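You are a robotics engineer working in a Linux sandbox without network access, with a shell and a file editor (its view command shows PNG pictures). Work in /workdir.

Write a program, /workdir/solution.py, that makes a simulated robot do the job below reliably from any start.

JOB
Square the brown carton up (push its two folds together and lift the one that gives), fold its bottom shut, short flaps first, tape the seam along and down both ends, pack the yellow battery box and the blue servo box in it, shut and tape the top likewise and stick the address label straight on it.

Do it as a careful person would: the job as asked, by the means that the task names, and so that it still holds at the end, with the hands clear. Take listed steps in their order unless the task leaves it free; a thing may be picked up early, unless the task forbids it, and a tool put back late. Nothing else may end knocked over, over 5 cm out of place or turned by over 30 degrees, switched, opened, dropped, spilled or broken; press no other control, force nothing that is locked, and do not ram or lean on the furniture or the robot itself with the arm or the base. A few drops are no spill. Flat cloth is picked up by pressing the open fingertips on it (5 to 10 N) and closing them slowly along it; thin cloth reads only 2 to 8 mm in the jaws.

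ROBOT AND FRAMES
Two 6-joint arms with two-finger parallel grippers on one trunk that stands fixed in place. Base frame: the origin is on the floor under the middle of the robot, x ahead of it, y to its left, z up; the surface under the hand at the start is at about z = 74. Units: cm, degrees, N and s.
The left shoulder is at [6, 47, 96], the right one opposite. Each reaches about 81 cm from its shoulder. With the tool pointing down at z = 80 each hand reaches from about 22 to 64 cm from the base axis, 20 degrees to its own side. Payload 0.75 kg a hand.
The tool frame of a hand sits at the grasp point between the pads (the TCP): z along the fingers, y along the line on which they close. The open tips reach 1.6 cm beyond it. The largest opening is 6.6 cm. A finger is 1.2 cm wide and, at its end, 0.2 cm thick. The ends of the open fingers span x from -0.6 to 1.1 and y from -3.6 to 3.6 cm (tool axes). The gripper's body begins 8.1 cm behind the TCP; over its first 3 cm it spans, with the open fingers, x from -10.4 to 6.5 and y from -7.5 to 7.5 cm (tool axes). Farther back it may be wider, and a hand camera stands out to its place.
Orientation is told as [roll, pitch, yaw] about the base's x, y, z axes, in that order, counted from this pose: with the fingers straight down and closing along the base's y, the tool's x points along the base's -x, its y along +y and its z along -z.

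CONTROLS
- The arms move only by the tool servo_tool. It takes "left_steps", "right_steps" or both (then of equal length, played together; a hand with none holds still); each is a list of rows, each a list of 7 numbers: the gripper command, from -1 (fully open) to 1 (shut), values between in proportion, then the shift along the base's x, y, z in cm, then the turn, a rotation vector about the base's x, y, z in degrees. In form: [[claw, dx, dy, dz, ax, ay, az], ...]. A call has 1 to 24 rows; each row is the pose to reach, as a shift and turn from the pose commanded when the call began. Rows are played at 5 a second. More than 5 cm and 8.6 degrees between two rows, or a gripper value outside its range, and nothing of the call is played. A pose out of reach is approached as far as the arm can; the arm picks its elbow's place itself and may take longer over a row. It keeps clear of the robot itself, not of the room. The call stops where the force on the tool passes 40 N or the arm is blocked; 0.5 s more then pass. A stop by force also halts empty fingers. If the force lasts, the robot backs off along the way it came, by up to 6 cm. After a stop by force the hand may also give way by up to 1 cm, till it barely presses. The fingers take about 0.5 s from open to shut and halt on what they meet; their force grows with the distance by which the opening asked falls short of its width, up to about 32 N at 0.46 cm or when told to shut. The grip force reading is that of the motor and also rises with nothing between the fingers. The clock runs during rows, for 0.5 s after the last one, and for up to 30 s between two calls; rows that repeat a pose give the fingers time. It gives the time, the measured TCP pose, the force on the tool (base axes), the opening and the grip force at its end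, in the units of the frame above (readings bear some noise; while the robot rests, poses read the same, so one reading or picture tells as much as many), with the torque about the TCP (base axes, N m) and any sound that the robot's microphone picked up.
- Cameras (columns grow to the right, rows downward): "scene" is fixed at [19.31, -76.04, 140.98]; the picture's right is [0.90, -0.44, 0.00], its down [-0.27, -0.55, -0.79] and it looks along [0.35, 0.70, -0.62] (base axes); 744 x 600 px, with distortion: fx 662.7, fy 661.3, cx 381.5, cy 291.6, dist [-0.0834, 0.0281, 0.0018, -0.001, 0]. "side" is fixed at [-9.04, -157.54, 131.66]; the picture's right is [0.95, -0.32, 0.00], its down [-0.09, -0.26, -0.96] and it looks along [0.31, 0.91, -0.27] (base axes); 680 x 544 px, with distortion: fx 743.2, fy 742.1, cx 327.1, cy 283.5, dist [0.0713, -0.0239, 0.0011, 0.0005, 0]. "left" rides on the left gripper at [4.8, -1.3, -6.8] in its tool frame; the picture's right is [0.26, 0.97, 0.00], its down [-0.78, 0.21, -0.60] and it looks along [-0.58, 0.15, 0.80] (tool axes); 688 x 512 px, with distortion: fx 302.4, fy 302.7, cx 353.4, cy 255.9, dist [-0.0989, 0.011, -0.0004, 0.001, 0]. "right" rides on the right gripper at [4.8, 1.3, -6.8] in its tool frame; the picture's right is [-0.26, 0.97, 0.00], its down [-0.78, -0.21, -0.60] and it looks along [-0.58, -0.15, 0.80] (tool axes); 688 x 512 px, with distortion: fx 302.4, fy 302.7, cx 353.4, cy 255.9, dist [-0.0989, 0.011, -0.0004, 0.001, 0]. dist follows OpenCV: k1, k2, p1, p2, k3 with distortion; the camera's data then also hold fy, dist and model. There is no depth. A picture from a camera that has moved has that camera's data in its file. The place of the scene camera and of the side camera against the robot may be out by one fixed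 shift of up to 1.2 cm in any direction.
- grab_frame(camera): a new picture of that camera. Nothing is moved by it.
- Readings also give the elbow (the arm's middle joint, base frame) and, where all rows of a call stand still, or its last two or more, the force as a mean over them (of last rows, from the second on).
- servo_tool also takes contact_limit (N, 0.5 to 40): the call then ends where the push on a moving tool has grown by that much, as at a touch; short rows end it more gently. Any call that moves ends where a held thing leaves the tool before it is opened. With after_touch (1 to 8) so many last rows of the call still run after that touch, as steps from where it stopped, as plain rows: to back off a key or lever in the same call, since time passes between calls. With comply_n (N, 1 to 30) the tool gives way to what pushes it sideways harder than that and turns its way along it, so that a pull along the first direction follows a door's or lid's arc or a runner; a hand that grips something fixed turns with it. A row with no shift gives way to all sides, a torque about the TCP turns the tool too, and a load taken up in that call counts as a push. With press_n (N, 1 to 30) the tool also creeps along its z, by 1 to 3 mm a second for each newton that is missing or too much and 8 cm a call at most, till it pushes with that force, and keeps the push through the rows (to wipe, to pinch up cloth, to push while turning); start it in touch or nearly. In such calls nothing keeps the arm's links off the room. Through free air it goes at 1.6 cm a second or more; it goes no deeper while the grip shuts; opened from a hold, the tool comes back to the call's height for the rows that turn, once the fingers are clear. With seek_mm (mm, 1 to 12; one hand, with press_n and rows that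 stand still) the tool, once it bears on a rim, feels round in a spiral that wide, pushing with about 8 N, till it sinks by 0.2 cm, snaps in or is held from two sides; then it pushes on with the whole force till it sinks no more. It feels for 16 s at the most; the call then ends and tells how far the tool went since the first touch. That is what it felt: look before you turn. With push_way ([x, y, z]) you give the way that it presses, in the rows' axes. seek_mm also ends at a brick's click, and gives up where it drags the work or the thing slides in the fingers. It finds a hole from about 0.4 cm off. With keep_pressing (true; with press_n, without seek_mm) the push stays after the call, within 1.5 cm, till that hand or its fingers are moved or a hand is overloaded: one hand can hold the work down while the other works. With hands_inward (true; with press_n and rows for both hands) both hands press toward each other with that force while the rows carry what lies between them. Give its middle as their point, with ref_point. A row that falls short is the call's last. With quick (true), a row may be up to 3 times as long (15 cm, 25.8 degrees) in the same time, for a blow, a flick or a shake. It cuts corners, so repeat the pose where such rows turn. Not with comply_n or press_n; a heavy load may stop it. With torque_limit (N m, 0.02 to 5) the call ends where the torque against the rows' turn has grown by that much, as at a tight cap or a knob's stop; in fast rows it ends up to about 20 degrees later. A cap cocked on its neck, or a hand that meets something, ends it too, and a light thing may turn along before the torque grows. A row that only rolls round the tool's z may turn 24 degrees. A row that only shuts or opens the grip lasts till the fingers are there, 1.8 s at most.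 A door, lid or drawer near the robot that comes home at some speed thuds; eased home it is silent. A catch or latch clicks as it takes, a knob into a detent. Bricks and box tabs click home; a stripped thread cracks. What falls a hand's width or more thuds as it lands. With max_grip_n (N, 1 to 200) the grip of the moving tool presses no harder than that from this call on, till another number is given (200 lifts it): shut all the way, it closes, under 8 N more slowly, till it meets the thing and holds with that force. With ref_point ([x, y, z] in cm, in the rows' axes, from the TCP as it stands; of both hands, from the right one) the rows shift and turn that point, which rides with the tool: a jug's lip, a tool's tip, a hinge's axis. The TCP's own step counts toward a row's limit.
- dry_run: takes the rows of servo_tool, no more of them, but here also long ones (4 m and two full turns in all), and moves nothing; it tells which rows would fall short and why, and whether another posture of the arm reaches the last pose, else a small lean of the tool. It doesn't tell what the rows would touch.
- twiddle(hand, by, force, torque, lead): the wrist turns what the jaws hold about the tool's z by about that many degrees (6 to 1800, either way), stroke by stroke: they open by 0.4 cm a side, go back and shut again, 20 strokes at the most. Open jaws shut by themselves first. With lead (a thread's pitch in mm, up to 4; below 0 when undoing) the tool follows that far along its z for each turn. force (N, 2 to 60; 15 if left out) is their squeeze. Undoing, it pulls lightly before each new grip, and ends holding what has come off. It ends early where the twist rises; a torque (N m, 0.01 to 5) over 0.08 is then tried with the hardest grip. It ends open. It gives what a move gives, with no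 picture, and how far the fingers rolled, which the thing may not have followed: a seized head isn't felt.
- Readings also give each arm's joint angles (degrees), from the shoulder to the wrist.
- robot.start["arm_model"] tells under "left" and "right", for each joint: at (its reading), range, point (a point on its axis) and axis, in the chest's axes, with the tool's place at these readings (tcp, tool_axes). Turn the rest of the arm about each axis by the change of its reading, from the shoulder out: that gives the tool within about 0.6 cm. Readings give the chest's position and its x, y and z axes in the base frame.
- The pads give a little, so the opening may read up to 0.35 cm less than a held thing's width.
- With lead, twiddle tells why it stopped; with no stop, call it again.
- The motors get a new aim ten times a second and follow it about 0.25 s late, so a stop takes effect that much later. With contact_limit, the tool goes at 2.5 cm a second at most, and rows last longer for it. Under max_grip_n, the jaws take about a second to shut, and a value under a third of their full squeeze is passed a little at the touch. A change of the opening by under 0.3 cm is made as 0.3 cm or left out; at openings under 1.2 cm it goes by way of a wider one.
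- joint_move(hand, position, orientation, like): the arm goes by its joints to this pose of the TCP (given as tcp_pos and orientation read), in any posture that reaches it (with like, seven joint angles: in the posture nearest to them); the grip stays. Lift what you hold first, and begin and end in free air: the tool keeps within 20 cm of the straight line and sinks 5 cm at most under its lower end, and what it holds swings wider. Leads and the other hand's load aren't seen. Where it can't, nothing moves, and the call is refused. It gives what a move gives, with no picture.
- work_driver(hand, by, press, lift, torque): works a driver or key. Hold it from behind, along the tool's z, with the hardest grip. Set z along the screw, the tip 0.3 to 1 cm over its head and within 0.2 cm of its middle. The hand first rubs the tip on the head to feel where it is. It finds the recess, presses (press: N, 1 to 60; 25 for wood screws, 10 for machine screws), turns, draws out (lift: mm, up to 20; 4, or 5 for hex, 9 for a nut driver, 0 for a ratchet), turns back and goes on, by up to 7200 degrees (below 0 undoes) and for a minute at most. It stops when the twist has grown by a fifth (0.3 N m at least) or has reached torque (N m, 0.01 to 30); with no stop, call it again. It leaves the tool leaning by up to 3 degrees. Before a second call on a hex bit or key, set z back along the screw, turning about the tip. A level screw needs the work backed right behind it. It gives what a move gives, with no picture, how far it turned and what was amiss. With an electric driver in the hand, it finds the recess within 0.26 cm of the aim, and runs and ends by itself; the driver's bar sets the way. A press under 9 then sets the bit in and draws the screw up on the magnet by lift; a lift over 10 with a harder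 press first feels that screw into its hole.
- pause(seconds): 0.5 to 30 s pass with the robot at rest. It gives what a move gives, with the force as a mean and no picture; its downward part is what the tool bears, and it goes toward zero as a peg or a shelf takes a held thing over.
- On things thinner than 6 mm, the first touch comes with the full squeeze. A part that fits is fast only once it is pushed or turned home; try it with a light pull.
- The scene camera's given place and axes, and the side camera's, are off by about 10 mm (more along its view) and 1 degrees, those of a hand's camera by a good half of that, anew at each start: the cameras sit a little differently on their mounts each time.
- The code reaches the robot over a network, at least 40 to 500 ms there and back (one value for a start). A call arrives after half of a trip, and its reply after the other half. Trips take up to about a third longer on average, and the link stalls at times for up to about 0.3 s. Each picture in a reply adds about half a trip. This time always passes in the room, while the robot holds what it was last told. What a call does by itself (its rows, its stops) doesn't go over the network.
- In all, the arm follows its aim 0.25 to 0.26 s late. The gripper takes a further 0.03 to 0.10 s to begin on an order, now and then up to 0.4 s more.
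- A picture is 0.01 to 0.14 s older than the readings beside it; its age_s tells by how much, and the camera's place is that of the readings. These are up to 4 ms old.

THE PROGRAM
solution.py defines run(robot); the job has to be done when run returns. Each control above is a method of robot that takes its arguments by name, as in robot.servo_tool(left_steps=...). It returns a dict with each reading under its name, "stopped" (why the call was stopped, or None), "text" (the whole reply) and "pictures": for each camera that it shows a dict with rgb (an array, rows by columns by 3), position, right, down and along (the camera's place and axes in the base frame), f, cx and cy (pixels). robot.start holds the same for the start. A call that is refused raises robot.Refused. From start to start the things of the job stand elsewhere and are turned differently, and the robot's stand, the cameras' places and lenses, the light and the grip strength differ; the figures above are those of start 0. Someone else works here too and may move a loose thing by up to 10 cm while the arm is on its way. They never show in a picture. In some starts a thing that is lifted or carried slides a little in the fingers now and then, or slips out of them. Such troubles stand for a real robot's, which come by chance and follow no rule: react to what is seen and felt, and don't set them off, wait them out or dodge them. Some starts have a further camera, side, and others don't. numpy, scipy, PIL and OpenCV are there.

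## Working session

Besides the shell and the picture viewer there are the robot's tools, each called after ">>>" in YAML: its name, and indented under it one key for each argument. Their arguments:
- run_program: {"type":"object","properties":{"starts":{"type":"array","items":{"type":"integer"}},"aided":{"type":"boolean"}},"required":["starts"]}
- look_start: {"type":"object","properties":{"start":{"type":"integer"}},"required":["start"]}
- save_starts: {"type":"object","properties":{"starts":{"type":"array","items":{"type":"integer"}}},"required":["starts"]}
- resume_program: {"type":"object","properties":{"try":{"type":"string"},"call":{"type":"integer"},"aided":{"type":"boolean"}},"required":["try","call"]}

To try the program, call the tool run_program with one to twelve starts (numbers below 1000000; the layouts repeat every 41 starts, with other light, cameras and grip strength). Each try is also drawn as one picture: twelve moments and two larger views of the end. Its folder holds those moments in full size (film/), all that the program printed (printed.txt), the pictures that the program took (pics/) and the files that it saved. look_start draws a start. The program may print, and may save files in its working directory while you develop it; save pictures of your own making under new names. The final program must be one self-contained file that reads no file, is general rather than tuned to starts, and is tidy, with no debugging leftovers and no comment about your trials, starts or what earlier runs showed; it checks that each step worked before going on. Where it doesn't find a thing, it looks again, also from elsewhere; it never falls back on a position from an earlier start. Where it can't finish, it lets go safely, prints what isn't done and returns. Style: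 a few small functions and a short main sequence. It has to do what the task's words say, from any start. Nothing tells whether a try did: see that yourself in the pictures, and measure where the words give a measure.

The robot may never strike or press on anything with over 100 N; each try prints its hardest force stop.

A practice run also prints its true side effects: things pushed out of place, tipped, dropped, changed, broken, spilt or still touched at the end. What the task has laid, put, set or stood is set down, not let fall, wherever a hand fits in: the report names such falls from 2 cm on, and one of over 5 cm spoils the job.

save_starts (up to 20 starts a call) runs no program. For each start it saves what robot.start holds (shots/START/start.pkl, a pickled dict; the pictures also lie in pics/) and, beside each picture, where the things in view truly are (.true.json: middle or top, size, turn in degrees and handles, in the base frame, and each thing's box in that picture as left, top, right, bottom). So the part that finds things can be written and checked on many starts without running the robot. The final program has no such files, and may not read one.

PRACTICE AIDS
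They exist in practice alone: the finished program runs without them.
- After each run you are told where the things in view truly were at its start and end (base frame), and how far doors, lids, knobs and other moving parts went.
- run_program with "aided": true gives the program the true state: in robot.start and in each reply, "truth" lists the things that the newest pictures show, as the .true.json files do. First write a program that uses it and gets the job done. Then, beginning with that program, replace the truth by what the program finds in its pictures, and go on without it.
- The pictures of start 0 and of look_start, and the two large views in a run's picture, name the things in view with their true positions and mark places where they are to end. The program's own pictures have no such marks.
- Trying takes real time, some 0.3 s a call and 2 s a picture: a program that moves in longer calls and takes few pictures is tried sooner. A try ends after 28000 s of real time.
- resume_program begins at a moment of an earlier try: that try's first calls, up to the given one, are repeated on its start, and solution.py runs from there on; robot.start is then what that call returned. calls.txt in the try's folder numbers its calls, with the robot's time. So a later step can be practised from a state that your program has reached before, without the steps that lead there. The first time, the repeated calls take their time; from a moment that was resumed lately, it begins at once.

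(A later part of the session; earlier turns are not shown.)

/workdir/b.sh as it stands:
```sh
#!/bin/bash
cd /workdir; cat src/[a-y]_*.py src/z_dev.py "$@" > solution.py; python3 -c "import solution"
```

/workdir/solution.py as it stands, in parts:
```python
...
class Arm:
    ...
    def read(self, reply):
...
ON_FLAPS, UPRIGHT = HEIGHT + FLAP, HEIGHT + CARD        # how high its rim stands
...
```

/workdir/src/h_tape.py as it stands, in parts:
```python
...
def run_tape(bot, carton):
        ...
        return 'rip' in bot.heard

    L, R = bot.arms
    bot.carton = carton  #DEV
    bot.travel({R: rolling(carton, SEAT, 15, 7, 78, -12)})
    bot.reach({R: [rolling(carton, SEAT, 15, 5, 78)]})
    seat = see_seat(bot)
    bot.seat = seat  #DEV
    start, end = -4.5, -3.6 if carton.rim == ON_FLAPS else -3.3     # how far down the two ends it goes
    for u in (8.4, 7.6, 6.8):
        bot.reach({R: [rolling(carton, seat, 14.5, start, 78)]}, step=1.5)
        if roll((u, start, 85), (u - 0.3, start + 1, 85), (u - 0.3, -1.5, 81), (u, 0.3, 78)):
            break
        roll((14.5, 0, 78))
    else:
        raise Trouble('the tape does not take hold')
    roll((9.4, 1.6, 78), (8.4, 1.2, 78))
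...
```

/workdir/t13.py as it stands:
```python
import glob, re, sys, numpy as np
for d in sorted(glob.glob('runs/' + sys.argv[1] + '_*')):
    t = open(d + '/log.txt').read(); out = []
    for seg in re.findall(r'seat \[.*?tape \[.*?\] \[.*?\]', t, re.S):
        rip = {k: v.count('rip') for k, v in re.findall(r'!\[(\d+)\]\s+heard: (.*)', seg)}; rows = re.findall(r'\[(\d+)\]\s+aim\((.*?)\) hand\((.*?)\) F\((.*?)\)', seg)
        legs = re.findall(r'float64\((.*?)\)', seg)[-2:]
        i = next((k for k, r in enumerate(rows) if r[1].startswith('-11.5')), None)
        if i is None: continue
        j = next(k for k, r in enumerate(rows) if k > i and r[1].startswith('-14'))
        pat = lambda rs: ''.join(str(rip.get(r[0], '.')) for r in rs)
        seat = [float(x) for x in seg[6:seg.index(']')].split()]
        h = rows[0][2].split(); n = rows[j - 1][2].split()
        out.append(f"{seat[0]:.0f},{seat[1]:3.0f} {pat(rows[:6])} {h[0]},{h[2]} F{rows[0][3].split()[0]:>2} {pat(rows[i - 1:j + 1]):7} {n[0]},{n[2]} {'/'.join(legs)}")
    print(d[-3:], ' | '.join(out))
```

>>> resume_program:
  try: "130_start267"
  call: 411
  aided: true

```text
start 267: the program ran to its end; ended at 1153 s after 109 calls; force stops 0; side effects: none; picture: runs/141_start267/film.png
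truly, at the start (base frame, cm): brown carton middle [41.4, -5.5, 74.2], turned -52.0 degrees; yellow battery box middle [45.2, 17.9, 75.7], turned -90.0 degrees; brown carton inside top [38.3, -8.0, 81.3], turned -52.0 degrees; blue servo box middle [32.9, 15.3, 75.4], turned 44.0 degrees; address label middle [55.2, 18.6, 81.5], turned -86.0 degrees; brown carton left bottom flap middle [33.4, -8.0, 74.8], turned to 0.0 degrees (shut 90.0, open 0.0); brown carton front bottom flap middle [35.0, -10.6, 74.2], turned to 0.0 degrees (shut 90.0, open 0.0); brown carton left wall middle [39.5, -3.2, 74.8], turned to 2.0 degrees (shut 90.0, open 0.0); brown carton left top flap middle [45.6, 1.6, 74.8], turned to 0.0 degrees (shut 90.0, open 0.0); brown carton back bottom flap middle [43.7, -21.5, 75.1], turned to 0.0 degrees (shut 90.0, open 0.0); brown carton front top flap middle [47.8, -0.5, 74.2], turned to 0.0 degrees (shut 90.0, open 0.0); brown carton back wall middle [50.1, -16.5, 75.1], turned to 178.0 degrees (shut 90.0, open 0.0); brown carton right bottom flap middle [45.9, -23.7, 74.4], turned to -0.0 degrees (shut 90.0, open 0.0); brown carton right wall middle [51.9, -18.9, 74.4], turned to 2.0 degrees (shut 90.0, open 0.0); brown carton back top flap middle [56.4, -11.5, 75.1], turned to 0.0 degrees (shut 90.0, open 0.0); brown carton right top flap middle [58.0, -14.1, 74.4], turned to -0.0 degrees (shut 90.0, open 0.0)
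truly, at the end (base frame, cm): brown carton middle [34.2, -19.2, 85.6], turned -19.0 degrees; yellow battery box middle [48.1, -42.7, 75.7], turned -160.0 degrees; brown carton inside top [36.6, -12.4, 89.6], turned -19.0 degrees; blue servo box middle [35.1, -43.2, 75.4], turned 86.0 degrees; address label middle [55.2, 18.6, 81.5], turned -86.0 degrees; brown carton left bottom flap middle [30.5, -10.5, 89.3], turned to 98.2 degrees (shut 90.0, open 0.0); brown carton left wall middle [27.2, -9.1, 85.6], turned to 87.3 degrees (shut 90.0, open 0.0); brown carton front bottom flap middle [35.4, -15.8, 90.2], turned to 90.5 degrees (shut 90.0, open 0.0); brown carton back bottom flap middle [38.3, -9.2, 90.2], turned to 90.4 degrees (shut 90.0, open 0.0); brown carton left top flap middle [27.3, -9.1, 77.9], turned to 0.3 degrees (shut 90.0, open 0.0); brown carton back wall middle [39.5, -5.9, 85.6], turned to 92.7 degrees (shut 90.0, open 0.0); brown carton right bottom flap middle [43.2, -14.6, 89.6], turned to 94.1 degrees (shut 90.0, open 0.0); brown carton front top flap middle [34.2, -19.1, 77.5], turned to 1.4 degrees (shut 90.0, open 0.0); brown carton back top flap middle [39.5, -5.9, 77.5], turned to 0.4 degrees (shut 90.0, open 0.0); brown carton right wall middle [46.5, -15.9, 85.6], turned to 87.3 degrees (shut 90.0, open 0.0); brown carton right top flap middle [46.5, -15.9, 77.9], turned to -0.0 degrees (shut 90.0, open 0.0)
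truly, parts that move: brown carton left bottom flap turns from 90 (shut) to 0 (open) degrees: 0 at the start, 0 to 105.5 on the way, 98.2 at the end; brown carton front bottom flap turns from 90 (shut) to 0 (open) degrees: 0 at the start, 0 to 90.8 on the way, 90.5 at the end; brown carton left wall turns from 90 (shut) to 0 (open) degrees: 2 at the start, 2 to 87.3 on the way, 87.3 at the end; brown carton left top flap turns from 90 (shut) to 0 (open) degrees: 0 at the start, 0 to 0.3 on the way, 0.3 at the end; brown carton back bottom flap turns from 90 (shut) to 0 (open) degrees: 0 at the start, 0 to 90.5 on the way, 90.4 at the end; brown carton front top flap turns from 90 (shut) to 0 (open) degrees: 0 at the start, 0 to 3.2 on the way, 1.4 at the end; brown carton back wall turns from 90 (shut) to 0 (open) degrees: 178 at the start, 92.7 to 178 on the way, 92.7 at the end; brown carton right bottom flap turns from 90 (shut) to 0 (open) degrees: -0 at the start, -0 to 94.1 on the way, 94.1 at the end
```

```bash
cd /workdir && grep -A40 "seat \[" runs/141_start267/log.txt | cut -c1-150 | grep -v "^ *fits" | head -44; grep "tape \[" runs/141_start267/log.txt | tail -c 80
```

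```text
   seat [48.71 -0.3   0.06  0.1   0.06] 0.96
    ![439]  heard: rip
[440]  aim(8.4 -0.0 -4.5) hand(10.6 -0.7 -4.6) true(11.6 -0.4 -4.5) rot(-0 -0 3) F(12 7 -3) w 2.18 q(28 49 -57) C(-0.0 0.0) 0 89 -1 91 3
    ![441]  heard: rip
[442]  aim(8.1 -0.0 -3.5) hand(10.3 -0.9 -3.7) true(11.6 -0.4 -3.5) rot(2 -0 4) F(7 -0 -10) w 2.22 q(27 51 -56) C(-0.0 0.0) 0 89 -1 91 3
    ![443]  heard: rip
[444]  aim(8.1 -0.0 -1.5) hand(10.3 -0.7 -1.7) true(11.6 -0.2 -1.4) rot(0 -0 5) F(12 7 -3) w 2.22 q(22 50 -52) C(-0.0 0.0) 0 89 -1 91 3
    ![445]  heard: rip
[446]  aim(8.4 -0.0 0.3) hand(9.5 -0.2 0.7) true(10.8 0.3 0.9) rot(1 0 5) F(3 1 -7) w 2.22 q(18 51 -47) C(-0.0 0.0) 0 89 -1 91 3
[448]  aim(9.4 -0.0 1.6) hand(9.4 0.0 1.6) true(9.7 0.4 1.7) rot(-0 0 1) F(-6 -7 -8) w 2.18 q(19 54 -47) C(-0.0 0.0) 0 89 -1 91 3
[450]  aim(8.4 -0.0 1.2) hand(8.4 0.2 1.1) true(8.7 0.5 1.2) rot(1 -0 2) F(6 7 -0) w 2.18 q(18 52 -46) C(-0.0 0.0) 0 90 -1 91 3
[452]  aim(8.4 -0.0 -1.0) hand(8.7 0.9 1.0) true(9.0 0.9 1.1) rot(-0 -1 2) F(3 4 10) w 2.18 q(20 48 -48) C(-0.0 0.2) 0 90 0 91 2
    ![453]  heard: rip, rip
[454]  aim(0.5 -0.0 -1.0) hand(1.5 0.5 1.0) true(1.8 0.5 1.0) rot(1 -1 1) F(4 5 9) w 2.18 q(4 42 -30) C(-0.0 0.2) 0 90 0 91 2
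[457] L aside aim(0.5 -0.0 -1.0) hand(1.5 0.5 1.0) true(1.7 0.5 1.0) rot(0 -2 1) F(2 3 6) w 2.18 q(4 42 -30) C(-0.0 0.2) 0 90 0 91 2
    ![458]  heard: rip, rip
[459]  aim(-5.0 -0.0 -0.8) hand(-3.9 0.4 1.0) true(-3.7 0.2 1.0) rot(-1 -2 1) F(3 7 6) w 2.18 q(-13 42 -10) C(-0.0 0.2) 0 90 0 91 2
    ![460]  heard: rip
[461]  aim(-11.0 -0.0 -0.8) hand(-9.7 0.4 1.0) true(-9.4 0.2 1.0) rot(-1 -2 1) F(2 -5 2) w 2.18 q(-23 46 4) C(-0.0 0.2) 0 90 0 91 2
[463]  aim(-12.5 -0.0 0.7) hand(-12.2 -0.1 0.9) true(-12.1 -0.2 0.9) rot(1 -2 2) F(2 -7 -7) w 2.18 q(-24 50 8) C(-0.0 0.2) 0 90 0 91 2
[465]  aim(-13.5 -0.0 0.7) hand(-13.4 -0.1 0.9) true(-13.3 -0.2 0.9) rot(-0 -1 1) F(3 -6 -7) w 2.18 q(-43 57 24) C(-0.0 0.2) 0 90 0 91 2
[467]  aim(-14.0 -0.0 0.7) hand(-13.9 -0.1 0.8) true(-13.7 -0.3 0.9) rot(-0 -2 2) F(5 -6 -6) w 2.18 q(-59 67 34) C(-0.0 0.2) 0 90 0 91 2
[469]  aim(-14.0 -0.0 0.5) hand(-14.0 -0.1 0.6) true(-13.9 -0.2 0.6) rot(-0 -1 1) F(6 -4 -4) w 2.18 q(-71 78 40) C(-0.0 0.2) 0 90 0 91 2
[471]  aim(-14.0 0.9 -1.2) hand(-13.7 0.8 -1.3) true(-13.6 0.8 -1.2) rot(-0 -1 2) F(-5 7 -6) w 2.18 q(-74 72 43) C(-0.0 0.2) 0 90 0 91 2
[473]  aim(-11.5 0.9 -1.3) hand(-11.7 0.9 -1.6) true(-11.7 0.7 -1.5) rot(-0 -1 1) F(-8 6 -4) w 2.18 q(-76 70 44) C(-0.0 0.2) 0 90 0 91 2
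    ![474]  heard: rip
[475]  aim(-9.7 0.9 -1.3) hand(-10.6 1.0 -1.8) true(-11.0 0.6 -2.3) rot(0 -2 -1) F(-11 6 -6) w 2.18 q(-77 67 46) C(0.5 0.1) 2 90 0 91 2
[477]  aim(-9.7 0.9 -1.8) hand(-10.5 1.1 -2.0) true(-11.1 0.5 -2.8) rot(0 -3 -2) F(-7 0 0) w 2.18 q(-78 67 47) C(0.5 0.1) 2 90 0 91 2
    ![478]  heard: rip
[479]  aim(-9.5 0.9 -3.6) hand(-10.4 1.2 -3.8) true(-11.0 0.7 -4.5) rot(1 -2 -2) F(-7 0 0) w 2.22 q(-79 66 50) C(0.5 0.1) 2 90 0 91 2
[481]  aim(-14.0 0.9 -3.6) hand(-13.7 0.9 -3.4) true(-14.4 0.3 -4.3) rot(1 -3 -2) F(6 -5 -4) w 2.22 q(-76 72 48) C(0.5 0.1) 2 90 0 91 2
[483]  aim(-17.5 0.0 -1.0) hand(-17.2 -0.0 -1.0) true(-18.1 -0.6 -1.7) rot(1 -3 -2) F(-1 0 -9) w 2.22 q(-63 74 39) C(0.5 0.1) 2 90 0 91 2
    ![484]  heard: snap
[485]  aim(-17.5 -0.0 5.0) hand(-17.4 0.1 5.1) true(-17.9 0.0 4.9) rot(-0 -1 -1) F(-2 2 -7) w 2.18 q(-42 67 22) C(0.5 0.1) 2 90 0 91 2
[487]  aim(-5.0 -20.0 8.0) hand(-4.8 -20.0 8.5) true(-5.2 -20.1 8.7) rot(-1 -1 -1) F(1 1 -7) w 2.18 q(14 70 -38) C(0.5 0.1) 2 90 0 91 2
   standing [ 36.99 -12.74 -19.57  87.44  90.   104.32  90.   104.28] 0.83
[510] seen bbf=90 fbf=90 ftf=1 lbf=98 lw=87 rbf=94 C(34.4 -19.3 85.6) -19 t90
   tape [0.02 0.03 0.8  0.8  0.83 0.81 0.78 0.77 0.81 0.8  0.8  0.82 0.81 0.83 0.82 0.84 0.85 0.85 0.82 0.84 0.85 0.73 0.73 0.71 0.74 0.66 0.01] [np.f
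CKPT s6 call 520 time 1152.8
END
.82 0.84 0.85 0.73 0.73 0.71 0.74 0.66 0.01] [np.float64(6.5), np.float64(6.5)]
```

```bash
cd /workdir && python3 - <<'E'
p='src/h_tape.py'; s=open(p).read()
old="start, end = -4.5, -3.6 if carton.rim == ON_FLAPS else -3.3     # how far down the two ends it goes"
new="start, end = -4.5, -3.6     # how far down the two ends it goes"
assert old in s; s=s.replace(old,new)
open(p,'w').write(s)
E
./b.sh e.py && grep -c "LITE = True" solution.py && tail -3 solution.py && python3 final.py && df -h /workdir | tail -1 && free -m | head -2
```

```text
1
        bot.calls = bot.robot.calls; keep(f'ck_{tag}_T{bot.robot.time:.1f}', bot); print('CKPT', tag, 'call', bot.calls, 'time', bot.robot.time)
def run(robot):
    main(robot, last=14, tries=4)
undefined []
unused globals []
unused methods []
unused attributes []
unused in plan_packing {'_foot'}
NO GLOBAL top x
NO GLOBAL top half
NO GLOBAL top z
NO GLOBAL top y
2040 lines
duplicates []
/dev/vda        252G   14G   69G  17% /
               total        used        free      shared  buff/cache   available
Mem:            3984         417        3460          13         363        3566
```

>>> run_program:
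  starts: [300,301,302,303,304,305,306,307]
  aided: true

```text
start 300: the program ran to its end; ended at 2306 s after 935 calls; force stops 0; side effects: none; picture: runs/142_start300/film.png
truly, at the start (base frame, cm): brown carton middle [37.1, 2.3, 74.2], turned -90.0 degrees; yellow battery box middle [39.3, 23.7, 75.7], turned -106.0 degrees; brown carton inside top [33.2, 2.3, 81.3], turned -90.0 degrees; blue servo box middle [30.3, 22.2, 75.4], turned 24.0 degrees; address label middle [51.9, 19.0, 81.5], turned -102.0 degrees; brown carton back bottom flap middle [29.0, -11.7, 75.1], turned to 0.0 degrees (shut 90.0, open 0.0); brown carton front bottom flap middle [29.0, 2.3, 74.2], turned to 0.0 degrees (shut 90.0, open 0.0); brown carton left bottom flap middle [29.4, 5.3, 74.8], turned to 0.0 degrees (shut 90.0, open 0.0); brown carton back wall middle [37.2, -11.7, 75.1], turned to 178.0 degrees (shut 90.0, open 0.0); brown carton right bottom flap middle [29.4, -14.7, 74.4], turned to -0.0 degrees (shut 90.0, open 0.0); brown carton left wall middle [37.1, 5.3, 74.8], turned to 2.0 degrees (shut 90.0, open 0.0); brown carton right wall middle [37.2, -14.7, 74.4], turned to 2.0 degrees (shut 90.0, open 0.0); brown carton back top flap middle [45.3, -11.7, 75.1], turned to 0.0 degrees (shut 90.0, open 0.0); label feeder middle [54.4, 18.5, 77.7], turned -102.0 degrees; brown carton left top flap middle [44.9, 5.3, 74.8], turned to 0.0 degrees (shut 90.0, open 0.0); brown carton front top flap middle [45.3, 2.3, 74.2], turned to 0.0 degrees (shut 90.0, open 0.0)
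truly, at the end (base frame, cm): brown carton middle [34.7, -19.1, 78.7], turned 161.0 degrees; yellow battery box middle [36.8, -11.6, 76.1], turned -109.0 degrees; brown carton inside top [37.1, -12.4, 74.8], turned 161.0 degrees; blue servo box middle [37.4, -10.6, 79.2], turned -109.0 degrees; address label middle [35.5, -15.0, 83.5], turned -111.0 degrees; red tape gun middle [43.1, -31.8, 76.9], turned -3.0 degrees; label feeder middle [54.4, 18.5, 77.7], turned -102.0 degrees
truly, parts that move: brown carton back bottom flap turns from 90 (shut) to 0 (open) degrees: 0 at the start, -47.9 to 90.5 on the way, 90 at the end; brown carton front bottom flap turns from 90 (shut) to 0 (open) degrees: 0 at the start, -0.1 to 90.7 on the way, 90 at the end; brown carton left bottom flap turns from 90 (shut) to 0 (open) degrees: 0 at the start, 0 to 169 on the way, 93.3 at the end; brown carton back wall turns from 90 (shut) to 0 (open) degrees: 178 at the start, 45 to 178 on the way, 92.8 at the end; brown carton right bottom flap turns from 90 (shut) to 0 (open) degrees: -0 at the start, -1.1 to 170 on the way, 90.7 at the end; brown carton left wall turns from 90 (shut) to 0 (open) degrees: 2 at the start, 2 to 135 on the way, 87.2 at the end; brown carton right wall turns from 90 (shut) to 0 (open) degrees: 2 at the start, 2 to 135 on the way, 87.2 at the end; brown carton back top flap turns from 90 (shut) to 0 (open) degrees: 0 at the start, -4 to 90.5 on the way, 90.4 at the end

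start 301: the program ran to its end; ended at 2139 s after 895 calls; force stops 0; side effects: none; picture: runs/142_start301/film.png
truly, at the start (base frame, cm): brown carton middle [44.8, -6.5, 74.2], turned -118.0 degrees; yellow battery box middle [47.5, 16.6, 75.7], turned 169.0 degrees; brown carton inside top [41.3, -4.7, 81.3], turned -118.0 degrees; blue servo box middle [33.0, 9.1, 75.4], turned 13.0 degrees; address label middle [60.3, 17.2, 81.5], turned -91.0 degrees; brown carton back bottom flap middle [31.0, -15.0, 75.1], turned to 0.0 degrees (shut 90.0, open 0.0); brown carton back wall middle [38.2, -18.9, 75.1], turned to 178.0 degrees (shut 90.0, open 0.0); brown carton front bottom flap middle [37.6, -2.7, 74.2], turned to 0.0 degrees (shut 90.0, open 0.0); brown carton right bottom flap middle [30.0, -17.9, 74.4], turned to -0.0 degrees (shut 90.0, open 0.0); brown carton left bottom flap middle [39.4, -0.2, 74.8], turned to 0.0 degrees (shut 90.0, open 0.0); brown carton right wall middle [36.8, -21.5, 74.4], turned to 2.0 degrees (shut 90.0, open 0.0); brown carton left wall middle [46.2, -3.9, 74.8], turned to 2.0 degrees (shut 90.0, open 0.0); brown carton back top flap middle [45.4, -22.7, 75.1], turned to 0.0 degrees (shut 90.0, open 0.0); brown carton right top flap middle [43.6, -25.2, 74.4], turned to -0.0 degrees (shut 90.0, open 0.0); brown carton front top flap middle [52.0, -10.3, 74.2], turned to 0.0 degrees (shut 90.0, open 0.0); brown carton left top flap middle [53.0, -7.5, 74.8], turned to 0.0 degrees (shut 90.0, open 0.0)
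truly, at the end (base frame, cm): brown carton middle [34.1, -18.6, 78.7], turned 161.0 degrees; yellow battery box middle [36.5, -11.3, 76.1], turned 71.0 degrees; brown carton inside top [36.4, -11.8, 74.8], turned 161.0 degrees; blue servo box middle [36.7, -9.9, 79.2], turned 70.0 degrees; address label middle [35.1, -14.6, 83.5], turned -109.0 degrees; red tape gun middle [45.0, -38.6, 76.9], turned 5.0 degrees
truly, parts that move: brown carton back bottom flap turns from 90 (shut) to 0 (open) degrees: 0 at the start, -51.4 to 90.6 on the way, 90 at the end; brown carton back wall turns from 90 (shut) to 0 (open) degrees: 178 at the start, 45 to 178 on the way, 92.8 at the end; brown carton front bottom flap turns from 90 (shut) to 0 (open) degrees: 0 at the start, -2.2 to 90.8 on the way, 90 at the end; brown carton right bottom flap turns from 90 (shut) to 0 (open) degrees: -0 at the start, -1.1 to 169.9 on the way, 90 at the end; brown carton left bottom flap turns from 90 (shut) to 0 (open) degrees: 0 at the start, 0 to 170.8 on the way, 95.5 at the end; brown carton right wall turns from 90 (shut) to 0 (open) degrees: 2 at the start, 2 to 135 on the way, 87.2 at the end; brown carton left wall turns from 90 (shut) to 0 (open) degrees: 2 at the start, 2 to 135 on the way, 87.2 at the end; brown carton back top flap turns from 90 (shut) to 0 (open) degrees: 0 at the start, -1.2 to 90.4 on the way, 90.3 at the end

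start 302: the program ran to its end; ended at 2275 s after 928 calls; force stops 0; side effects: none; picture: runs/142_start302/film.png
truly, at the start (base frame, cm): brown carton middle [43.8, -10.5, 74.2], turned -68.0 degrees; yellow battery box middle [51.5, 8.2, 75.7], turned 152.0 degrees; brown carton inside top [40.2, -12.0, 81.3], turned -68.0 degrees; blue servo box middle [38.2, 13.7, 75.4], turned 113.0 degrees; address label middle [64.0, 12.9, 81.5], turned -91.0 degrees; brown carton front bottom flap middle [36.3, -13.6, 74.2], turned to 0.0 degrees (shut 90.0, open 0.0); brown carton left bottom flap middle [35.5, -10.7, 74.8], turned to 0.0 degrees (shut 90.0, open 0.0); brown carton back bottom flap middle [41.6, -26.5, 75.1], turned to 0.0 degrees (shut 90.0, open 0.0); brown carton left wall middle [42.7, -7.7, 74.8], turned to 2.0 degrees (shut 90.0, open 0.0); brown carton back wall middle [49.2, -23.4, 75.1], turned to 178.0 degrees (shut 90.0, open 0.0); brown carton right bottom flap middle [43.1, -29.2, 74.4], turned to -0.0 degrees (shut 90.0, open 0.0); brown carton right wall middle [50.3, -26.2, 74.4], turned to 2.0 degrees (shut 90.0, open 0.0); brown carton left top flap middle [49.8, -4.8, 74.8], turned to 0.0 degrees (shut 90.0, open 0.0); brown carton front top flap middle [51.3, -7.4, 74.2], turned to 0.0 degrees (shut 90.0, open 0.0); brown carton back top flap middle [56.7, -20.3, 75.1], turned to 0.0 degrees (shut 90.0, open 0.0); brown carton right top flap middle [57.5, -23.3, 74.4], turned to -0.0 degrees (shut 90.0, open 0.0)
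truly, at the end (base frame, cm): brown carton middle [33.8, -18.9, 78.7], turned 159.0 degrees; yellow battery box middle [36.3, -11.8, 76.1], turned 70.0 degrees; brown carton inside top [36.4, -12.2, 74.8], turned 159.0 degrees; blue servo box middle [36.6, -10.4, 79.2], turned 70.0 degrees; address label middle [34.9, -14.8, 83.5], turned -111.0 degrees; red tape gun middle [54.3, -39.7, 76.9], turned -1.0 degrees
truly, parts that move: brown carton front bottom flap turns from 90 (shut) to 0 (open) degrees: 0 at the start, -1.5 to 91.1 on the way, 90 at the end; brown carton left bottom flap turns from 90 (shut) to 0 (open) degrees: 0 at the start, 0 to 169 on the way, 96.3 at the end; brown carton back bottom flap turns from 90 (shut) to 0 (open) degrees: 0 at the start, -48.7 to 90.7 on the way, 90 at the end; brown carton left wall turns from 90 (shut) to 0 (open) degrees: 2 at the start, 2 to 135 on the way, 88.5 at the end; brown carton back wall turns from 90 (shut) to 0 (open) degrees: 178 at the start, 45 to 178 on the way, 91.5 at the end; brown carton right bottom flap turns from 90 (shut) to 0 (open) degrees: -0 at the start, -0.4 to 171 on the way, 94.2 at the end; brown carton right wall turns from 90 (shut) to 0 (open) degrees: 2 at the start, 2 to 135 on the way, 88.5 at the end; brown carton left top flap turns from 90 (shut) to 0 (open) degrees: 0 at the start, 0 to 167.9 on the way, 97.4 at the end

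start 303: the program ran to its end; ended at 2171 s after 952 calls; force stops 0; side effects: none; picture: runs/142_start303/film.png
truly, at the start (base frame, cm): yellow battery box middle [35.3, -0.9, 75.7], turned -175.0 degrees; brown carton inside top [45.8, -17.5, 81.3], turned -101.0 degrees; blue servo box middle [35.6, 8.6, 75.4], turned -177.0 degrees; address label middle [48.7, 1.3, 81.5], turned -98.0 degrees; label feeder middle [51.2, 0.9, 77.7], turned -98.0 degrees; brown carton left bottom flap middle [42.7, -13.8, 74.8], turned to 0.0 degrees (shut 90.0, open 0.0); brown carton back bottom flap middle [39.1, -30.5, 75.1], turned to 0.0 degrees (shut 90.0, open 0.0); brown carton right bottom flap middle [39.0, -33.5, 74.4], turned to -0.0 degrees (shut 90.0, open 0.0); brown carton front bottom flap middle [41.7, -16.7, 74.2], turned to 0.0 degrees (shut 90.0, open 0.0); brown carton left wall middle [50.3, -15.3, 74.8], turned to 2.0 degrees (shut 90.0, open 0.0); brown carton back wall middle [47.1, -32.0, 75.1], turned to 178.0 degrees (shut 90.0, open 0.0); brown carton right wall middle [46.6, -35.0, 74.4], turned to 2.0 degrees (shut 90.0, open 0.0); brown carton left top flap middle [57.9, -16.7, 74.8], turned to 0.0 degrees (shut 90.0, open 0.0); brown carton back top flap middle [55.1, -33.5, 75.1], turned to 0.0 degrees (shut 90.0, open 0.0); brown carton right top flap middle [54.2, -36.4, 74.4], turned to -0.0 degrees (shut 90.0, open 0.0); red tape gun middle [43.6, -51.2, 76.9], turned 7.0 degrees
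truly, at the end (base frame, cm): brown carton middle [33.2, -21.0, 78.7], turned 159.0 degrees; yellow battery box middle [35.8, -13.8, 76.1], turned -111.0 degrees; blue servo box middle [36.1, -12.8, 79.2], turned -112.0 degrees; address label middle [34.9, -16.1, 83.5], turned -113.0 degrees; red tape gun middle [43.6, -51.4, 76.9], turned 6.0 degrees; brown carton front top flap middle [34.5, -17.7, 83.3], turned to 90.5 degrees (shut 90.0, open 0.0)
truly, parts that move: brown carton left bottom flap turns from 90 (shut) to 0 (open) degrees: 0 at the start, 0 to 172 on the way, 91.7 at the end; brown carton back bottom flap turns from 90 (shut) to 0 (open) degrees: 0 at the start, -50.3 to 90.7 on the way, 90 at the end; brown carton right bottom flap turns from 90 (shut) to 0 (open) degrees: -0 at the start, -1.9 to 170.9 on the way, 95.6 at the end; brown carton front bottom flap turns from 90 (shut) to 0 (open) degrees: 0 at the start, -1.5 to 90.7 on the way, 90 at the end; brown carton left wall turns from 90 (shut) to 0 (open) degrees: 2 at the start, 2 to 134.7 on the way, 87.2 at the end; brown carton back wall turns from 90 (shut) to 0 (open) degrees: 178 at the start, 45.3 to 178 on the way, 92.8 at the end; brown carton right wall turns from 90 (shut) to 0 (open) degrees: 2 at the start, 2 to 134.7 on the way, 87.2 at the end; brown carton left top flap turns from 90 (shut) to 0 (open) degrees: 0 at the start, -0.4 to 169.8 on the way, 96 at the end

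start 304: the program ran to its end; ended at 2178 s after 921 calls; force stops 0; side effects: none; picture: runs/142_start304/film.png
truly, at the start (base frame, cm): brown carton middle [39.9, -15.4, 74.2], turned -91.0 degrees; yellow battery box middle [44.8, 9.6, 75.7], turned 43.0 degrees; brown carton inside top [36.0, -15.3, 81.3], turned -91.0 degrees; blue servo box middle [33.6, 6.8, 75.4], turned 56.0 degrees; address label middle [56.8, 4.1, 81.5], turned -107.0 degrees; brown carton back wall middle [39.7, -29.4, 75.1], turned to 178.0 degrees (shut 90.0, open 0.0); brown carton back bottom flap middle [31.6, -29.3, 75.1], turned to 0.0 degrees (shut 90.0, open 0.0); brown carton back top flap middle [47.8, -29.5, 75.1], turned to 0.0 degrees (shut 90.0, open 0.0); brown carton left wall middle [40.0, -12.4, 74.8], turned to 2.0 degrees (shut 90.0, open 0.0); brown carton front bottom flap middle [31.8, -15.3, 74.2], turned to 0.0 degrees (shut 90.0, open 0.0); brown carton front top flap middle [48.1, -15.5, 74.2], turned to 0.0 degrees (shut 90.0, open 0.0); brown carton left bottom flap middle [32.2, -12.3, 74.8], turned to 0.0 degrees (shut 90.0, open 0.0); brown carton left top flap middle [47.7, -12.5, 74.8], turned to 0.0 degrees (shut 90.0, open 0.0); red tape gun middle [44.8, -46.2, 76.9], turned 0.0 degrees; label feeder middle [59.3, 3.4, 77.7], turned -107.0 degrees; carton leaflet middle [75.6, -32.4, 87.3], turned -95.0 degrees
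truly, at the end (base frame, cm): brown carton middle [34.3, -19.1, 78.7], turned 160.0 degrees; address label middle [35.4, -15.1, 83.5], turned -110.0 degrees; red tape gun middle [45.0, -46.4, 76.9], turned -2.0 degrees
truly, parts that move: brown carton back wall turns from 90 (shut) to 0 (open) degrees: 178 at the start, 45 to 178 on the way, 92.8 at the end; brown carton back bottom flap turns from 90 (shut) to 0 (open) degrees: 0 at the start, -46.7 to 90.7 on the way, 90 at the end; brown carton back top flap turns from 90 (shut) to 0 (open) degrees: 0 at the start, -1.8 to 90.6 on the way, 90.5 at the end; brown carton left wall turns from 90 (shut) to 0 (open) degrees: 2 at the start, 2 to 135 on the way, 87.2 at the end; brown carton front bottom flap turns from 90 (shut) to 0 (open) degrees: 0 at the start, -0.9 to 90.5 on the way, 90 at the end; brown carton front top flap turns from 90 (shut) to 0 (open) degrees: 0 at the start, -1.6 to 90.9 on the way, 90.6 at the end; brown carton left bottom flap turns from 90 (shut) to 0 (open) degrees: 0 at the start, 0 to 172 on the way, 91.4 at the end; brown carton left top flap turns from 90 (shut) to 0 (open) degrees: 0 at the start, -0.1 to 169.2 on the way, 101.6 at the end

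start 305: the program ran to its end; ended at 2109 s after 919 calls; force stops 0; side effects: none; picture: runs/142_start305/film.png
truly, at the start (base frame, cm): brown carton middle [41.2, -4.6, 74.2], turned -74.0 degrees; yellow battery box middle [37.0, 15.6, 75.7], turned 173.0 degrees; brown carton inside top [37.4, -5.7, 81.3], turned -74.0 degrees; blue servo box middle [37.2, 22.3, 75.4], turned -176.0 degrees; address label middle [55.8, 16.5, 81.5], turned -100.0 degrees; brown carton left bottom flap middle [32.9, -3.8, 74.8], turned to 0.0 degrees (shut 90.0, open 0.0); brown carton front bottom flap middle [33.4, -6.8, 74.2], turned to 0.0 degrees (shut 90.0, open 0.0); brown carton left wall middle [40.4, -1.7, 74.8], turned to 2.0 degrees (shut 90.0, open 0.0); brown carton back bottom flap middle [37.1, -20.3, 75.1], turned to 0.0 degrees (shut 90.0, open 0.0); brown carton back wall middle [45.0, -18.1, 75.1], turned to 178.0 degrees (shut 90.0, open 0.0); brown carton right bottom flap middle [38.3, -23.1, 74.4], turned to -0.0 degrees (shut 90.0, open 0.0); brown carton left top flap middle [47.8, 0.4, 74.8], turned to 0.0 degrees (shut 90.0, open 0.0); brown carton front top flap middle [49.0, -2.4, 74.2], turned to 0.0 degrees (shut 90.0, open 0.0); brown carton back top flap middle [52.8, -15.9, 75.1], turned to 0.0 degrees (shut 90.0, open 0.0); brown carton right top flap middle [53.2, -18.9, 74.4], turned to -0.0 degrees (shut 90.0, open 0.0); label feeder middle [58.3, 16.0, 77.7], turned -100.0 degrees
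truly, at the end (base frame, cm): brown carton middle [34.7, -18.8, 78.7], turned 159.0 degrees; yellow battery box middle [37.5, -11.6, 76.1], turned -112.0 degrees; brown carton inside top [37.3, -12.1, 74.8], turned 159.0 degrees; blue servo box middle [37.4, -10.2, 79.2], turned 68.0 degrees; address label middle [35.7, -14.5, 83.5], turned -112.0 degrees; red tape gun middle [43.4, -35.5, 76.9], turned 0.0 degrees
truly, parts that move: brown carton left bottom flap turns from 90 (shut) to 0 (open) degrees: 0 at the start, 0 to 168.7 on the way, 90.5 at the end; brown carton front bottom flap turns from 90 (shut) to 0 (open) degrees: 0 at the start, -1.9 to 90.7 on the way, 90 at the end; brown carton left wall turns from 90 (shut) to 0 (open) degrees: 2 at the start, 2 to 135 on the way, 87.2 at the end; brown carton back bottom flap turns from 90 (shut) to 0 (open) degrees: 0 at the start, -47.5 to 90.7 on the way, 90 at the end; brown carton back wall turns from 90 (shut) to 0 (open) degrees: 178 at the start, 45 to 178 on the way, 92.8 at the end; brown carton right bottom flap turns from 90 (shut) to 0 (open) degrees: -0 at the start, -0.9 to 171.1 on the way, 99 at the end; brown carton left top flap turns from 90 (shut) to 0 (open) degrees: 0 at the start, -0.3 to 167.5 on the way, 94.6 at the end; brown carton front top flap turns from 90 (shut) to 0 (open) degrees: 0 at the start, -4 to 90.5 on the way, 90.3 at the end

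start 306: the program ran to its end; ended at 2426 s after 966 calls; force stops 1, the hardest at 57 N; side effects: none; picture: runs/142_start306/film.png
truly, at the start (base frame, cm): brown carton middle [45.7, -12.4, 74.2], turned -102.0 degrees; yellow battery box middle [47.9, 6.7, 75.7], turned 114.0 degrees; brown carton inside top [41.9, -11.5, 81.3], turned -102.0 degrees; blue servo box middle [37.4, 6.1, 75.4], turned 94.0 degrees; address label middle [62.8, 9.1, 81.5], turned -89.0 degrees; brown carton back bottom flap middle [34.8, -24.3, 75.1], turned to 0.0 degrees (shut 90.0, open 0.0); brown carton back wall middle [42.8, -26.1, 75.1], turned to 178.0 degrees (shut 90.0, open 0.0); brown carton right bottom flap middle [34.6, -27.4, 74.4], turned to -0.0 degrees (shut 90.0, open 0.0); brown carton right wall middle [42.2, -29.0, 74.4], turned to 2.0 degrees (shut 90.0, open 0.0); brown carton back top flap middle [50.8, -27.8, 75.1], turned to 0.0 degrees (shut 90.0, open 0.0); brown carton front bottom flap middle [37.8, -10.7, 74.2], turned to 0.0 degrees (shut 90.0, open 0.0); brown carton left bottom flap middle [38.8, -7.8, 74.8], turned to 0.0 degrees (shut 90.0, open 0.0); brown carton left wall middle [46.4, -9.4, 74.8], turned to 2.0 degrees (shut 90.0, open 0.0); brown carton front top flap middle [53.7, -14.1, 74.2], turned to 0.0 degrees (shut 90.0, open 0.0); brown carton left top flap middle [53.9, -11.1, 74.8], turned to 0.0 degrees (shut 90.0, open 0.0); red tape gun middle [45.2, -44.3, 76.9], turned 0.0 degrees
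truly, at the end (base frame, cm): brown carton middle [33.8, -18.6, 78.7], turned 159.0 degrees; yellow battery box middle [35.9, -11.7, 76.1], turned 70.0 degrees; blue servo box middle [36.9, -10.6, 79.2], turned 70.0 degrees; address label middle [35.4, -14.6, 83.5], turned -111.0 degrees; red tape gun middle [45.1, -44.6, 76.9], turned 0.0 degrees
truly, parts that move: brown carton back bottom flap turns from 90 (shut) to 0 (open) degrees: 0 at the start, -49.8 to 90.4 on the way, 90 at the end; brown carton back wall turns from 90 (shut) to 0 (open) degrees: 178 at the start, 45 to 178 on the way, 92.7 at the end; brown carton right bottom flap turns from 90 (shut) to 0 (open) degrees: -0 at the start, -2.1 to 169.9 on the way, 90.6 at the end; brown carton right wall turns from 90 (shut) to 0 (open) degrees: 2 at the start, 2 to 135 on the way, 87.3 at the end; brown carton back top flap turns from 90 (shut) to 0 (open) degrees: 0 at the start, -0.9 to 90.5 on the way, 90.4 at the end; brown carton front bottom flap turns from 90 (shut) to 0 (open) degrees: 0 at the start, -3.2 to 90.7 on the way, 90 at the end; brown carton left bottom flap turns from 90 (shut) to 0 (open) degrees: 0 at the start, 0 to 172 on the way, 92.4 at the end; brown carton left wall turns from 90 (shut) to 0 (open) degrees: 2 at the start, 2 to 135 on the way, 87.3 at the end

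start 307: the program ran to its end; ended at 2166 s after 881 calls; force stops 0; side effects: none; picture: runs/142_start307/film.png
truly, at the start (base frame, cm): brown carton middle [40.9, -11.2, 74.2], turned -86.0 degrees; yellow battery box middle [40.9, 8.7, 75.7], turned -80.0 degrees; brown carton inside top [37.0, -11.5, 81.3], turned -86.0 degrees; blue servo box middle [31.4, 8.2, 75.4], turned 102.0 degrees; address label middle [53.9, 8.8, 81.5], turned -87.0 degrees; brown carton left bottom flap middle [33.0, -8.8, 74.8], turned to 0.0 degrees (shut 90.0, open 0.0); brown carton front bottom flap middle [32.8, -11.8, 74.2], turned to 0.0 degrees (shut 90.0, open 0.0); brown carton back bottom flap middle [33.8, -25.7, 75.1], turned to 0.0 degrees (shut 90.0, open 0.0); brown carton left wall middle [40.7, -8.2, 74.8], turned to 2.0 degrees (shut 90.0, open 0.0); brown carton back wall middle [42.0, -25.2, 75.1], turned to 178.0 degrees (shut 90.0, open 0.0); brown carton right bottom flap middle [34.4, -28.7, 74.4], turned to -0.0 degrees (shut 90.0, open 0.0); brown carton right wall middle [42.2, -28.2, 74.4], turned to 2.0 degrees (shut 90.0, open 0.0); brown carton left top flap middle [48.5, -7.6, 74.8], turned to 0.0 degrees (shut 90.0, open 0.0); brown carton front top flap middle [49.1, -10.6, 74.2], turned to 0.0 degrees (shut 90.0, open 0.0); brown carton back top flap middle [50.1, -24.6, 75.1], turned to 0.0 degrees (shut 90.0, open 0.0); label feeder middle [56.5, 9.0, 77.7], turned -87.0 degrees
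truly, at the end (base frame, cm): brown carton middle [34.9, -18.6, 78.7], turned 160.0 degrees; yellow battery box middle [37.3, -11.0, 76.1], turned -109.0 degrees; brown carton inside top [37.4, -11.9, 74.8], turned 160.0 degrees; blue servo box middle [37.7, -10.4, 79.2], turned 69.0 degrees; address label middle [36.3, -14.5, 83.5], turned -111.0 degrees; red tape gun middle [44.8, -45.9, 76.9], turned -1.0 degrees
truly, parts that move: brown carton left bottom flap turns from 90 (shut) to 0 (open) degrees: 0 at the start, 0 to 172 on the way, 92.4 at the end; brown carton front bottom flap turns from 90 (shut) to 0 (open) degrees: 0 at the start, -1.5 to 90.9 on the way, 90 at the end; brown carton back bottom flap turns from 90 (shut) to 0 (open) degrees: 0 at the start, -47.2 to 90.6 on the way, 90 at the end; brown carton left wall turns from 90 (shut) to 0 (open) degrees: 2 at the start, 2 to 135 on the way, 88.1 at the end; brown carton back wall turns from 90 (shut) to 0 (open) degrees: 178 at the start, 45 to 178 on the way, 91.9 at the end; brown carton right bottom flap turns from 90 (shut) to 0 (open) degrees: -0 at the start, -1.4 to 170 on the way, 93.7 at the end; brown carton right wall turns from 90 (shut) to 0 (open) degrees: 2 at the start, 2 to 135 on the way, 88.1 at the end; brown carton left top flap turns from 90 (shut) to 0 (open) degrees: 0 at the start, 0 to 169 on the way, 94.6 at the end
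```

```bash
cd /workdir && python3 t13.py '142' && for s in 300 301 302 303 304 305 306 307; do echo "-- $s: $(grep -c FAILED runs/142_start$s/log.txt) $(tail -1 runs/142_start$s/log.txt)"; grep -B1 "FAILED\|MOVED" runs/142_start$s/log.txt | cut -c1-170 | head -8; done; grep -n -B6 -A8 "force on" runs/142_start306/log.txt | cut -c1-200 | head -40
```

```text
300 49, -0 111... 10.1,-4.6 F12 ...11.. -9.5,-3.7 6.5/6.5 | 51, -0 ...... 10.1,-4.4 F11 ..1.1.  -10.4,-3.3 8.0/8.0
301 48, -1 111... 10.4,-4.6 F12 ...1.1. -9.7,-3.6 6.5/6.7 | 47, -4 1..... 10.4,-4.3 F12 ...1.2. -9.6,-3.2 8.0/8.0
302 49, -0 111... 10.5,-4.5 F11 ..1.1.  -10.2,-3.6 6.2/6.2 | 49, -1 111... 10.7,-4.4 F11 ..1.2.  -10.4,-3.7 8.0/8.0
303 47, -3 111... 10.6,-4.5 F11 ..1.1.  -10.1,-3.8 6.2/6.5 | 46, -5 1.1... 10.5,-4.2 F11 ..1.2.  -9.9,-3.5 8.0/8.0
304 44, -9 1.11.. 10.8,-4.3 F11 ....1... -9.6,-3.3 6.2/6.5 | 45,-11 1.1... 10.3,-4.4 F10 ....1.1. -9.4,-3.3 8.0/8.0
305 47, -3 111... 10.5,-4.4 F11 ...1.1. -9.8,-3.8 6.2/6.5 | 48, -0 111... 10.1,-4.7 F11 ..1.11  -10.4,-3.8 8.0/8.0
306 46, -6 111... 10.4,-4.4 F11 ..1.1.  -10.1,-3.6 6.2/6.5 | 47, -2 1.11.. 10.6,-4.2 F12 ..1.2.  -10.1,-3.5 8.0/8.0
307 46, -3 111... 10.4,-4.7 F12 ...1.1. -9.9,-3.8 6.5/6.5 | 48, -0 1111.. 10.5,-4.5 F11 ..1.2.  -10.2,-3.6 8.0/8.0
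-- 300: 0 END
   fits [ 47.74 -58.52   0.05] 1.04 [1.04 0.77 1.04 0.77]
MOVED? gun [ 45. -58.   0.] [ 47.74 -58.52   0.05]
-- 301: 0 END
-- 302: 1 END
a move was cut short (out of reach)
FAILED at ['1120 park_boxes', '1107 park_box', '1061 pick_box', '326 travel', '315 check']
-- 303: 2 END
a move was cut short (stopped in row 10 (right hand): the held thing left the tool; the commanded pose is now the measured one)
FAILED at ['315 check']
--
   fits [ 36.82 -50.93  97.46] 1.55 [1.55 1.55]
MOVED? blue [ 35.   -47.68 265.  ] [ 36.82 -50.93  97.46]
--
the blue box does not lie ready
FAILED at ['1944 pack_blue', '1926 pack_box', '1058 pick_box', '1874 plan_packing']
-- 304: 2 END
the yellow box is not in the fingers
FAILED at ['1940 pack_yellow', '1926 pack_box', '1069 pick_box']
--
   fits [ 54.38 -45.17  41.1 ] 1.55 [1.55 0.76 1.55 1.41]
MOVED? yellow [ 48.43 -44.09  40.44] [ 54.38 -45.17  41.1 ]
--
the yellow box does not lie ready
FAILED at ['1940 pack_yellow', '1926 pack_box', '1058 pick_box', '1874 plan_packing']
-- 305: 0 END
-- 306: 2 END
a move was cut short (stopped in row 5 (right hand): the force on the tool passed its limit at 57 N (the readings are from after the stop); the commanded pose is now the 
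FAILED at ['1944 pack_blue', '1926 pack_box', '1067 pick_box', '919 straddle', '315 check']
--
   fits [ 31.62 -39.48  80.45] 1.45 [1.45 1.45]
MOVED? blue [ 35.37 -43.15  85.47] [ 31.62 -39.48  80.45]
--
the blue box does not lie ready
FAILED at ['1944 pack_blue', '1926 pack_box', '1058 pick_box', '1874 plan_packing']
-- 307: 0 END
188-== 9 packing the blue box (t=1462)
189-   standing [ 36.69 -11.81 -55.15  92.15  -0.93  -0.21   0.78   0.81] 0.88
190-[583] seen R(-8.5 -8.9 23.9) lag(-0.2 -0.2 0.2) F(6 -5 -1) C(31.0 -16.2 78.7) 125 t90
191-   fits [ 35.37 -43.15  85.47] 1.66 [1.66 1.66]
192-   seen blue [ 35.37 -43.15  85.47] err [-0.11 -0.12] -0.0 z 75.4
193-   fits [ 35.36 -43.    85.56] 1.63 [1.63 1.63]
194:    ![596] stopped in row 5 (right hand): the force on the tool passed its limit at 57 N (the reading
195:a move was cut short (stopped in row 5 (right hand): the force on the tool passed its limit at 57 N (the readings are from after the stop); the commanded pose is now the measured one)
196-FAILED at ['1944 pack_blue', '1926 pack_box', '1067 pick_box', '919 straddle', '315 check']
197-[596]  C(31.0 -16.2 78.7) 125 t90
198-   standing [ 36.63 -11.85 -55.32  93.52   1.01  -1.36  -1.28   1.91] 0.86
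199-[611] seen R(-7.2 -10.0 23.6) lag(-0.4 -0.2 0.5) F(1 -0 2) C(31.0 -16.2 78.7) 125 t90
200-   fits [ 31.62 -39.48  80.45] 1.45 [1.45 1.45]
201-MOVED? blue [ 35.37 -43.15  85.47] [ 31.62 -39.48  80.45]
202-   seen blue [ 31.62 -39.48  80.45] err [-0.13 -0.02] -1.1 z 75.4
203-the blue box does not lie ready
```

```bash
cd /workdir && grep -A16 "seat \[" runs/142_start300/log.txt | tail -17 | cut -c1-140; grep -n "def straddle" -B16 -A14 src/e_clear.py; grep -n "def pick_box" -A24 src/e_clear.py; grep -E "^59[3-7]" runs/142_start306/calls.txt | cut -c1-400
```

```text
   seat [50.99 -0.23  0.62  0.16 -0.35] 1.02
[761]  aim(8.4 0.0 -4.5) hand(10.1 -0.4 -4.4) F(11 7 -4) w 2.26 q(31 41 -63)
[762]  aim(8.1 -0.0 -3.5) hand(9.7 -0.3 -3.6) F(4 1 -10) w 2.27 q(30 42 -61)
[763]  aim(8.1 -0.0 -1.5) hand(9.7 -0.3 -1.5) F(11 7 -5) w 2.27 q(24 41 -56)
[764]  aim(8.4 -0.0 0.3) hand(9.2 0.0 0.3) F(4 2 -5) w 2.27 q(20 40 -52)
[765]  aim(14.5 0.0 -0.0) hand(14.6 0.0 0.0) F(-8 -7 -9) w 2.18 q(25 45 -59)
[769]  aim(7.6 0.0 -4.5) hand(9.5 -0.3 -4.3) F(10 8 -5) w 2.28 q(30 40 -62)
    ![770]  heard: rip, snap, rip
[770]  aim(7.3 0.0 -3.5) hand(9.4 -0.4 -3.2) F(5 0 -9) w 2.29 q(29 41 -61)
    ![771]  heard: rip
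[771]  aim(7.3 -0.0 -1.5) hand(9.3 -0.2 -1.1) F(11 8 -3) w 2.29 q(23 40 -55)
[772]  aim(7.6 -0.0 0.3) hand(8.8 0.3 1.0) F(2 -1 -6) w 2.27 q(19 40 -51)
[773]  aim(9.4 -0.0 1.6) hand(9.8 0.0 2.0) F(-6 -7 -8) w 2.18 q(20 44 -52)
[774]  aim(8.4 -0.0 1.2) hand(9.7 0.2 1.9) F(8 8 0) w 2.18 q(19 42 -51)
[775]  aim(8.4 -0.0 -1.0) hand(10.0 0.1 -0.4) F(3 2 0) w 2.23 q(20 38 -54)
    ![776]  heard: rip, rip
[776]  aim(0.5 0.0 -1.0) hand(2.1 0.7 1.1) F(4 6 6) w 2.46 q(2 31 -30)
47-
48-def take_stock(bot):
49-    views = survey(bot)
50-    for name, finder in FINDERS.items():
51-        bot.places[name] = finder(views)
52-    bot.edge = find_edge(views)
53-    print('edge', bot.edge)  #DEV
54-    gauge(bot)  #DEV
55-    for name in FINDERS:
56-        if bot.places[name] is None:
57-            locate(bot, name)
58-    corners = flat_carton(np.array([bot.places['carton'], opening_place(bot)]))
59-    row = min(-43, corners[..., 1].min() - 5)
60-    bot.parking = {'blue': (35, row, 85), 'yellow': (48, row, 20), 'gun': (45, min(row - 15, bot.places['gun'][1]), 0)}
61-
62-
63:def straddle(bot, arm, p, step):
64-    """The open fingers go down on both sides of a thing; they stop short if it was moved since the last look."""
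65-    bot.check(bot.move(arm, p, step=step))
66-    print('   came down', (arm.p - p).round(2), arm.force)  #DEV
67-    if arm.p[2] - p[2] > 0.7:
68-        raise Trouble('the fingers have come down on something')
69-
70-
71-def grip_gun(bot, roll, force=200, finder=find_gun, faces=GUN, place=GUN_GRIP):
72-    """The right hand takes the gun by its handle, with its camera turned by that much. Gives where the gun lay."""
73-    arm = bot.R
74-    for _ in range(3):
75-        gun = locate(bot, 'gun', finder)
76-        p, R = gun.at(*place), turn(UP, gun.pose[2] + roll) @ DOWN
77-        bot.travel({arm: (p + 11 * UP, R, OPEN)})
195:def pick_box(bot, colour, plan=plan_grasp):
196-    """Finds a box and lifts it a little. Gives the hand and its hold."""
197-    size = BOXES[colour]
198-    for _ in range(4):
199-        try:
200-            foot = locate_box(bot, colour, size)
201-        except Trouble:
202-            lay_flat(bot, colour)
203-            continue
204-        arm, box, hold, roll = plan(bot, colour, foot)
205-        p, R = box_hold(box, colour, foot, *hold, roll)
206-        make_way(bot, arm)
207-        bot.travel({arm: (over_box(p, R), R, OPEN)})
208-        bot.reach({arm: [(p - 7 * R[:, 2],)]})
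209-        seen = best_fit([photo(bot, arm)], block(size, foot=foot), [box.pose])
210-        if seen is not None and np.all(np.abs(seen - box.pose) < (1, 1, 8)):
211-            p, R = box_hold(Frame(seen), colour, foot, *hold, roll)
212-            bot.reach({arm: [(p - 3.5 * R[:, 2], R, size[1] + 1.6)]})
213-            straddle(bot, arm, p, 0.8)
214-            if abs(bot.grip(arm, SHUT, 15) - size[1]) > 0.6:
215-                raise Trouble(f'the {colour} box is not in the fingers')
216-            back = -heading(bot.places['label'][2] + 90)
217-            bot.check(bot.go({arm: [(p + 3 * UP,), (p + 3.5 * UP + 1.5 * back,), (p + 4.5 * UP + 2 * back,)]}, step=1))
218-            return arm, hold
219-    raise Trouble(f'the {colour} box is not where it was seen')
593 1503.6 s grab_frame
594 1505.2 s servo_tool
595 1506.2 s servo_tool
596 1508.0 s servo_tool
597 1508.3 s grab_frame
```

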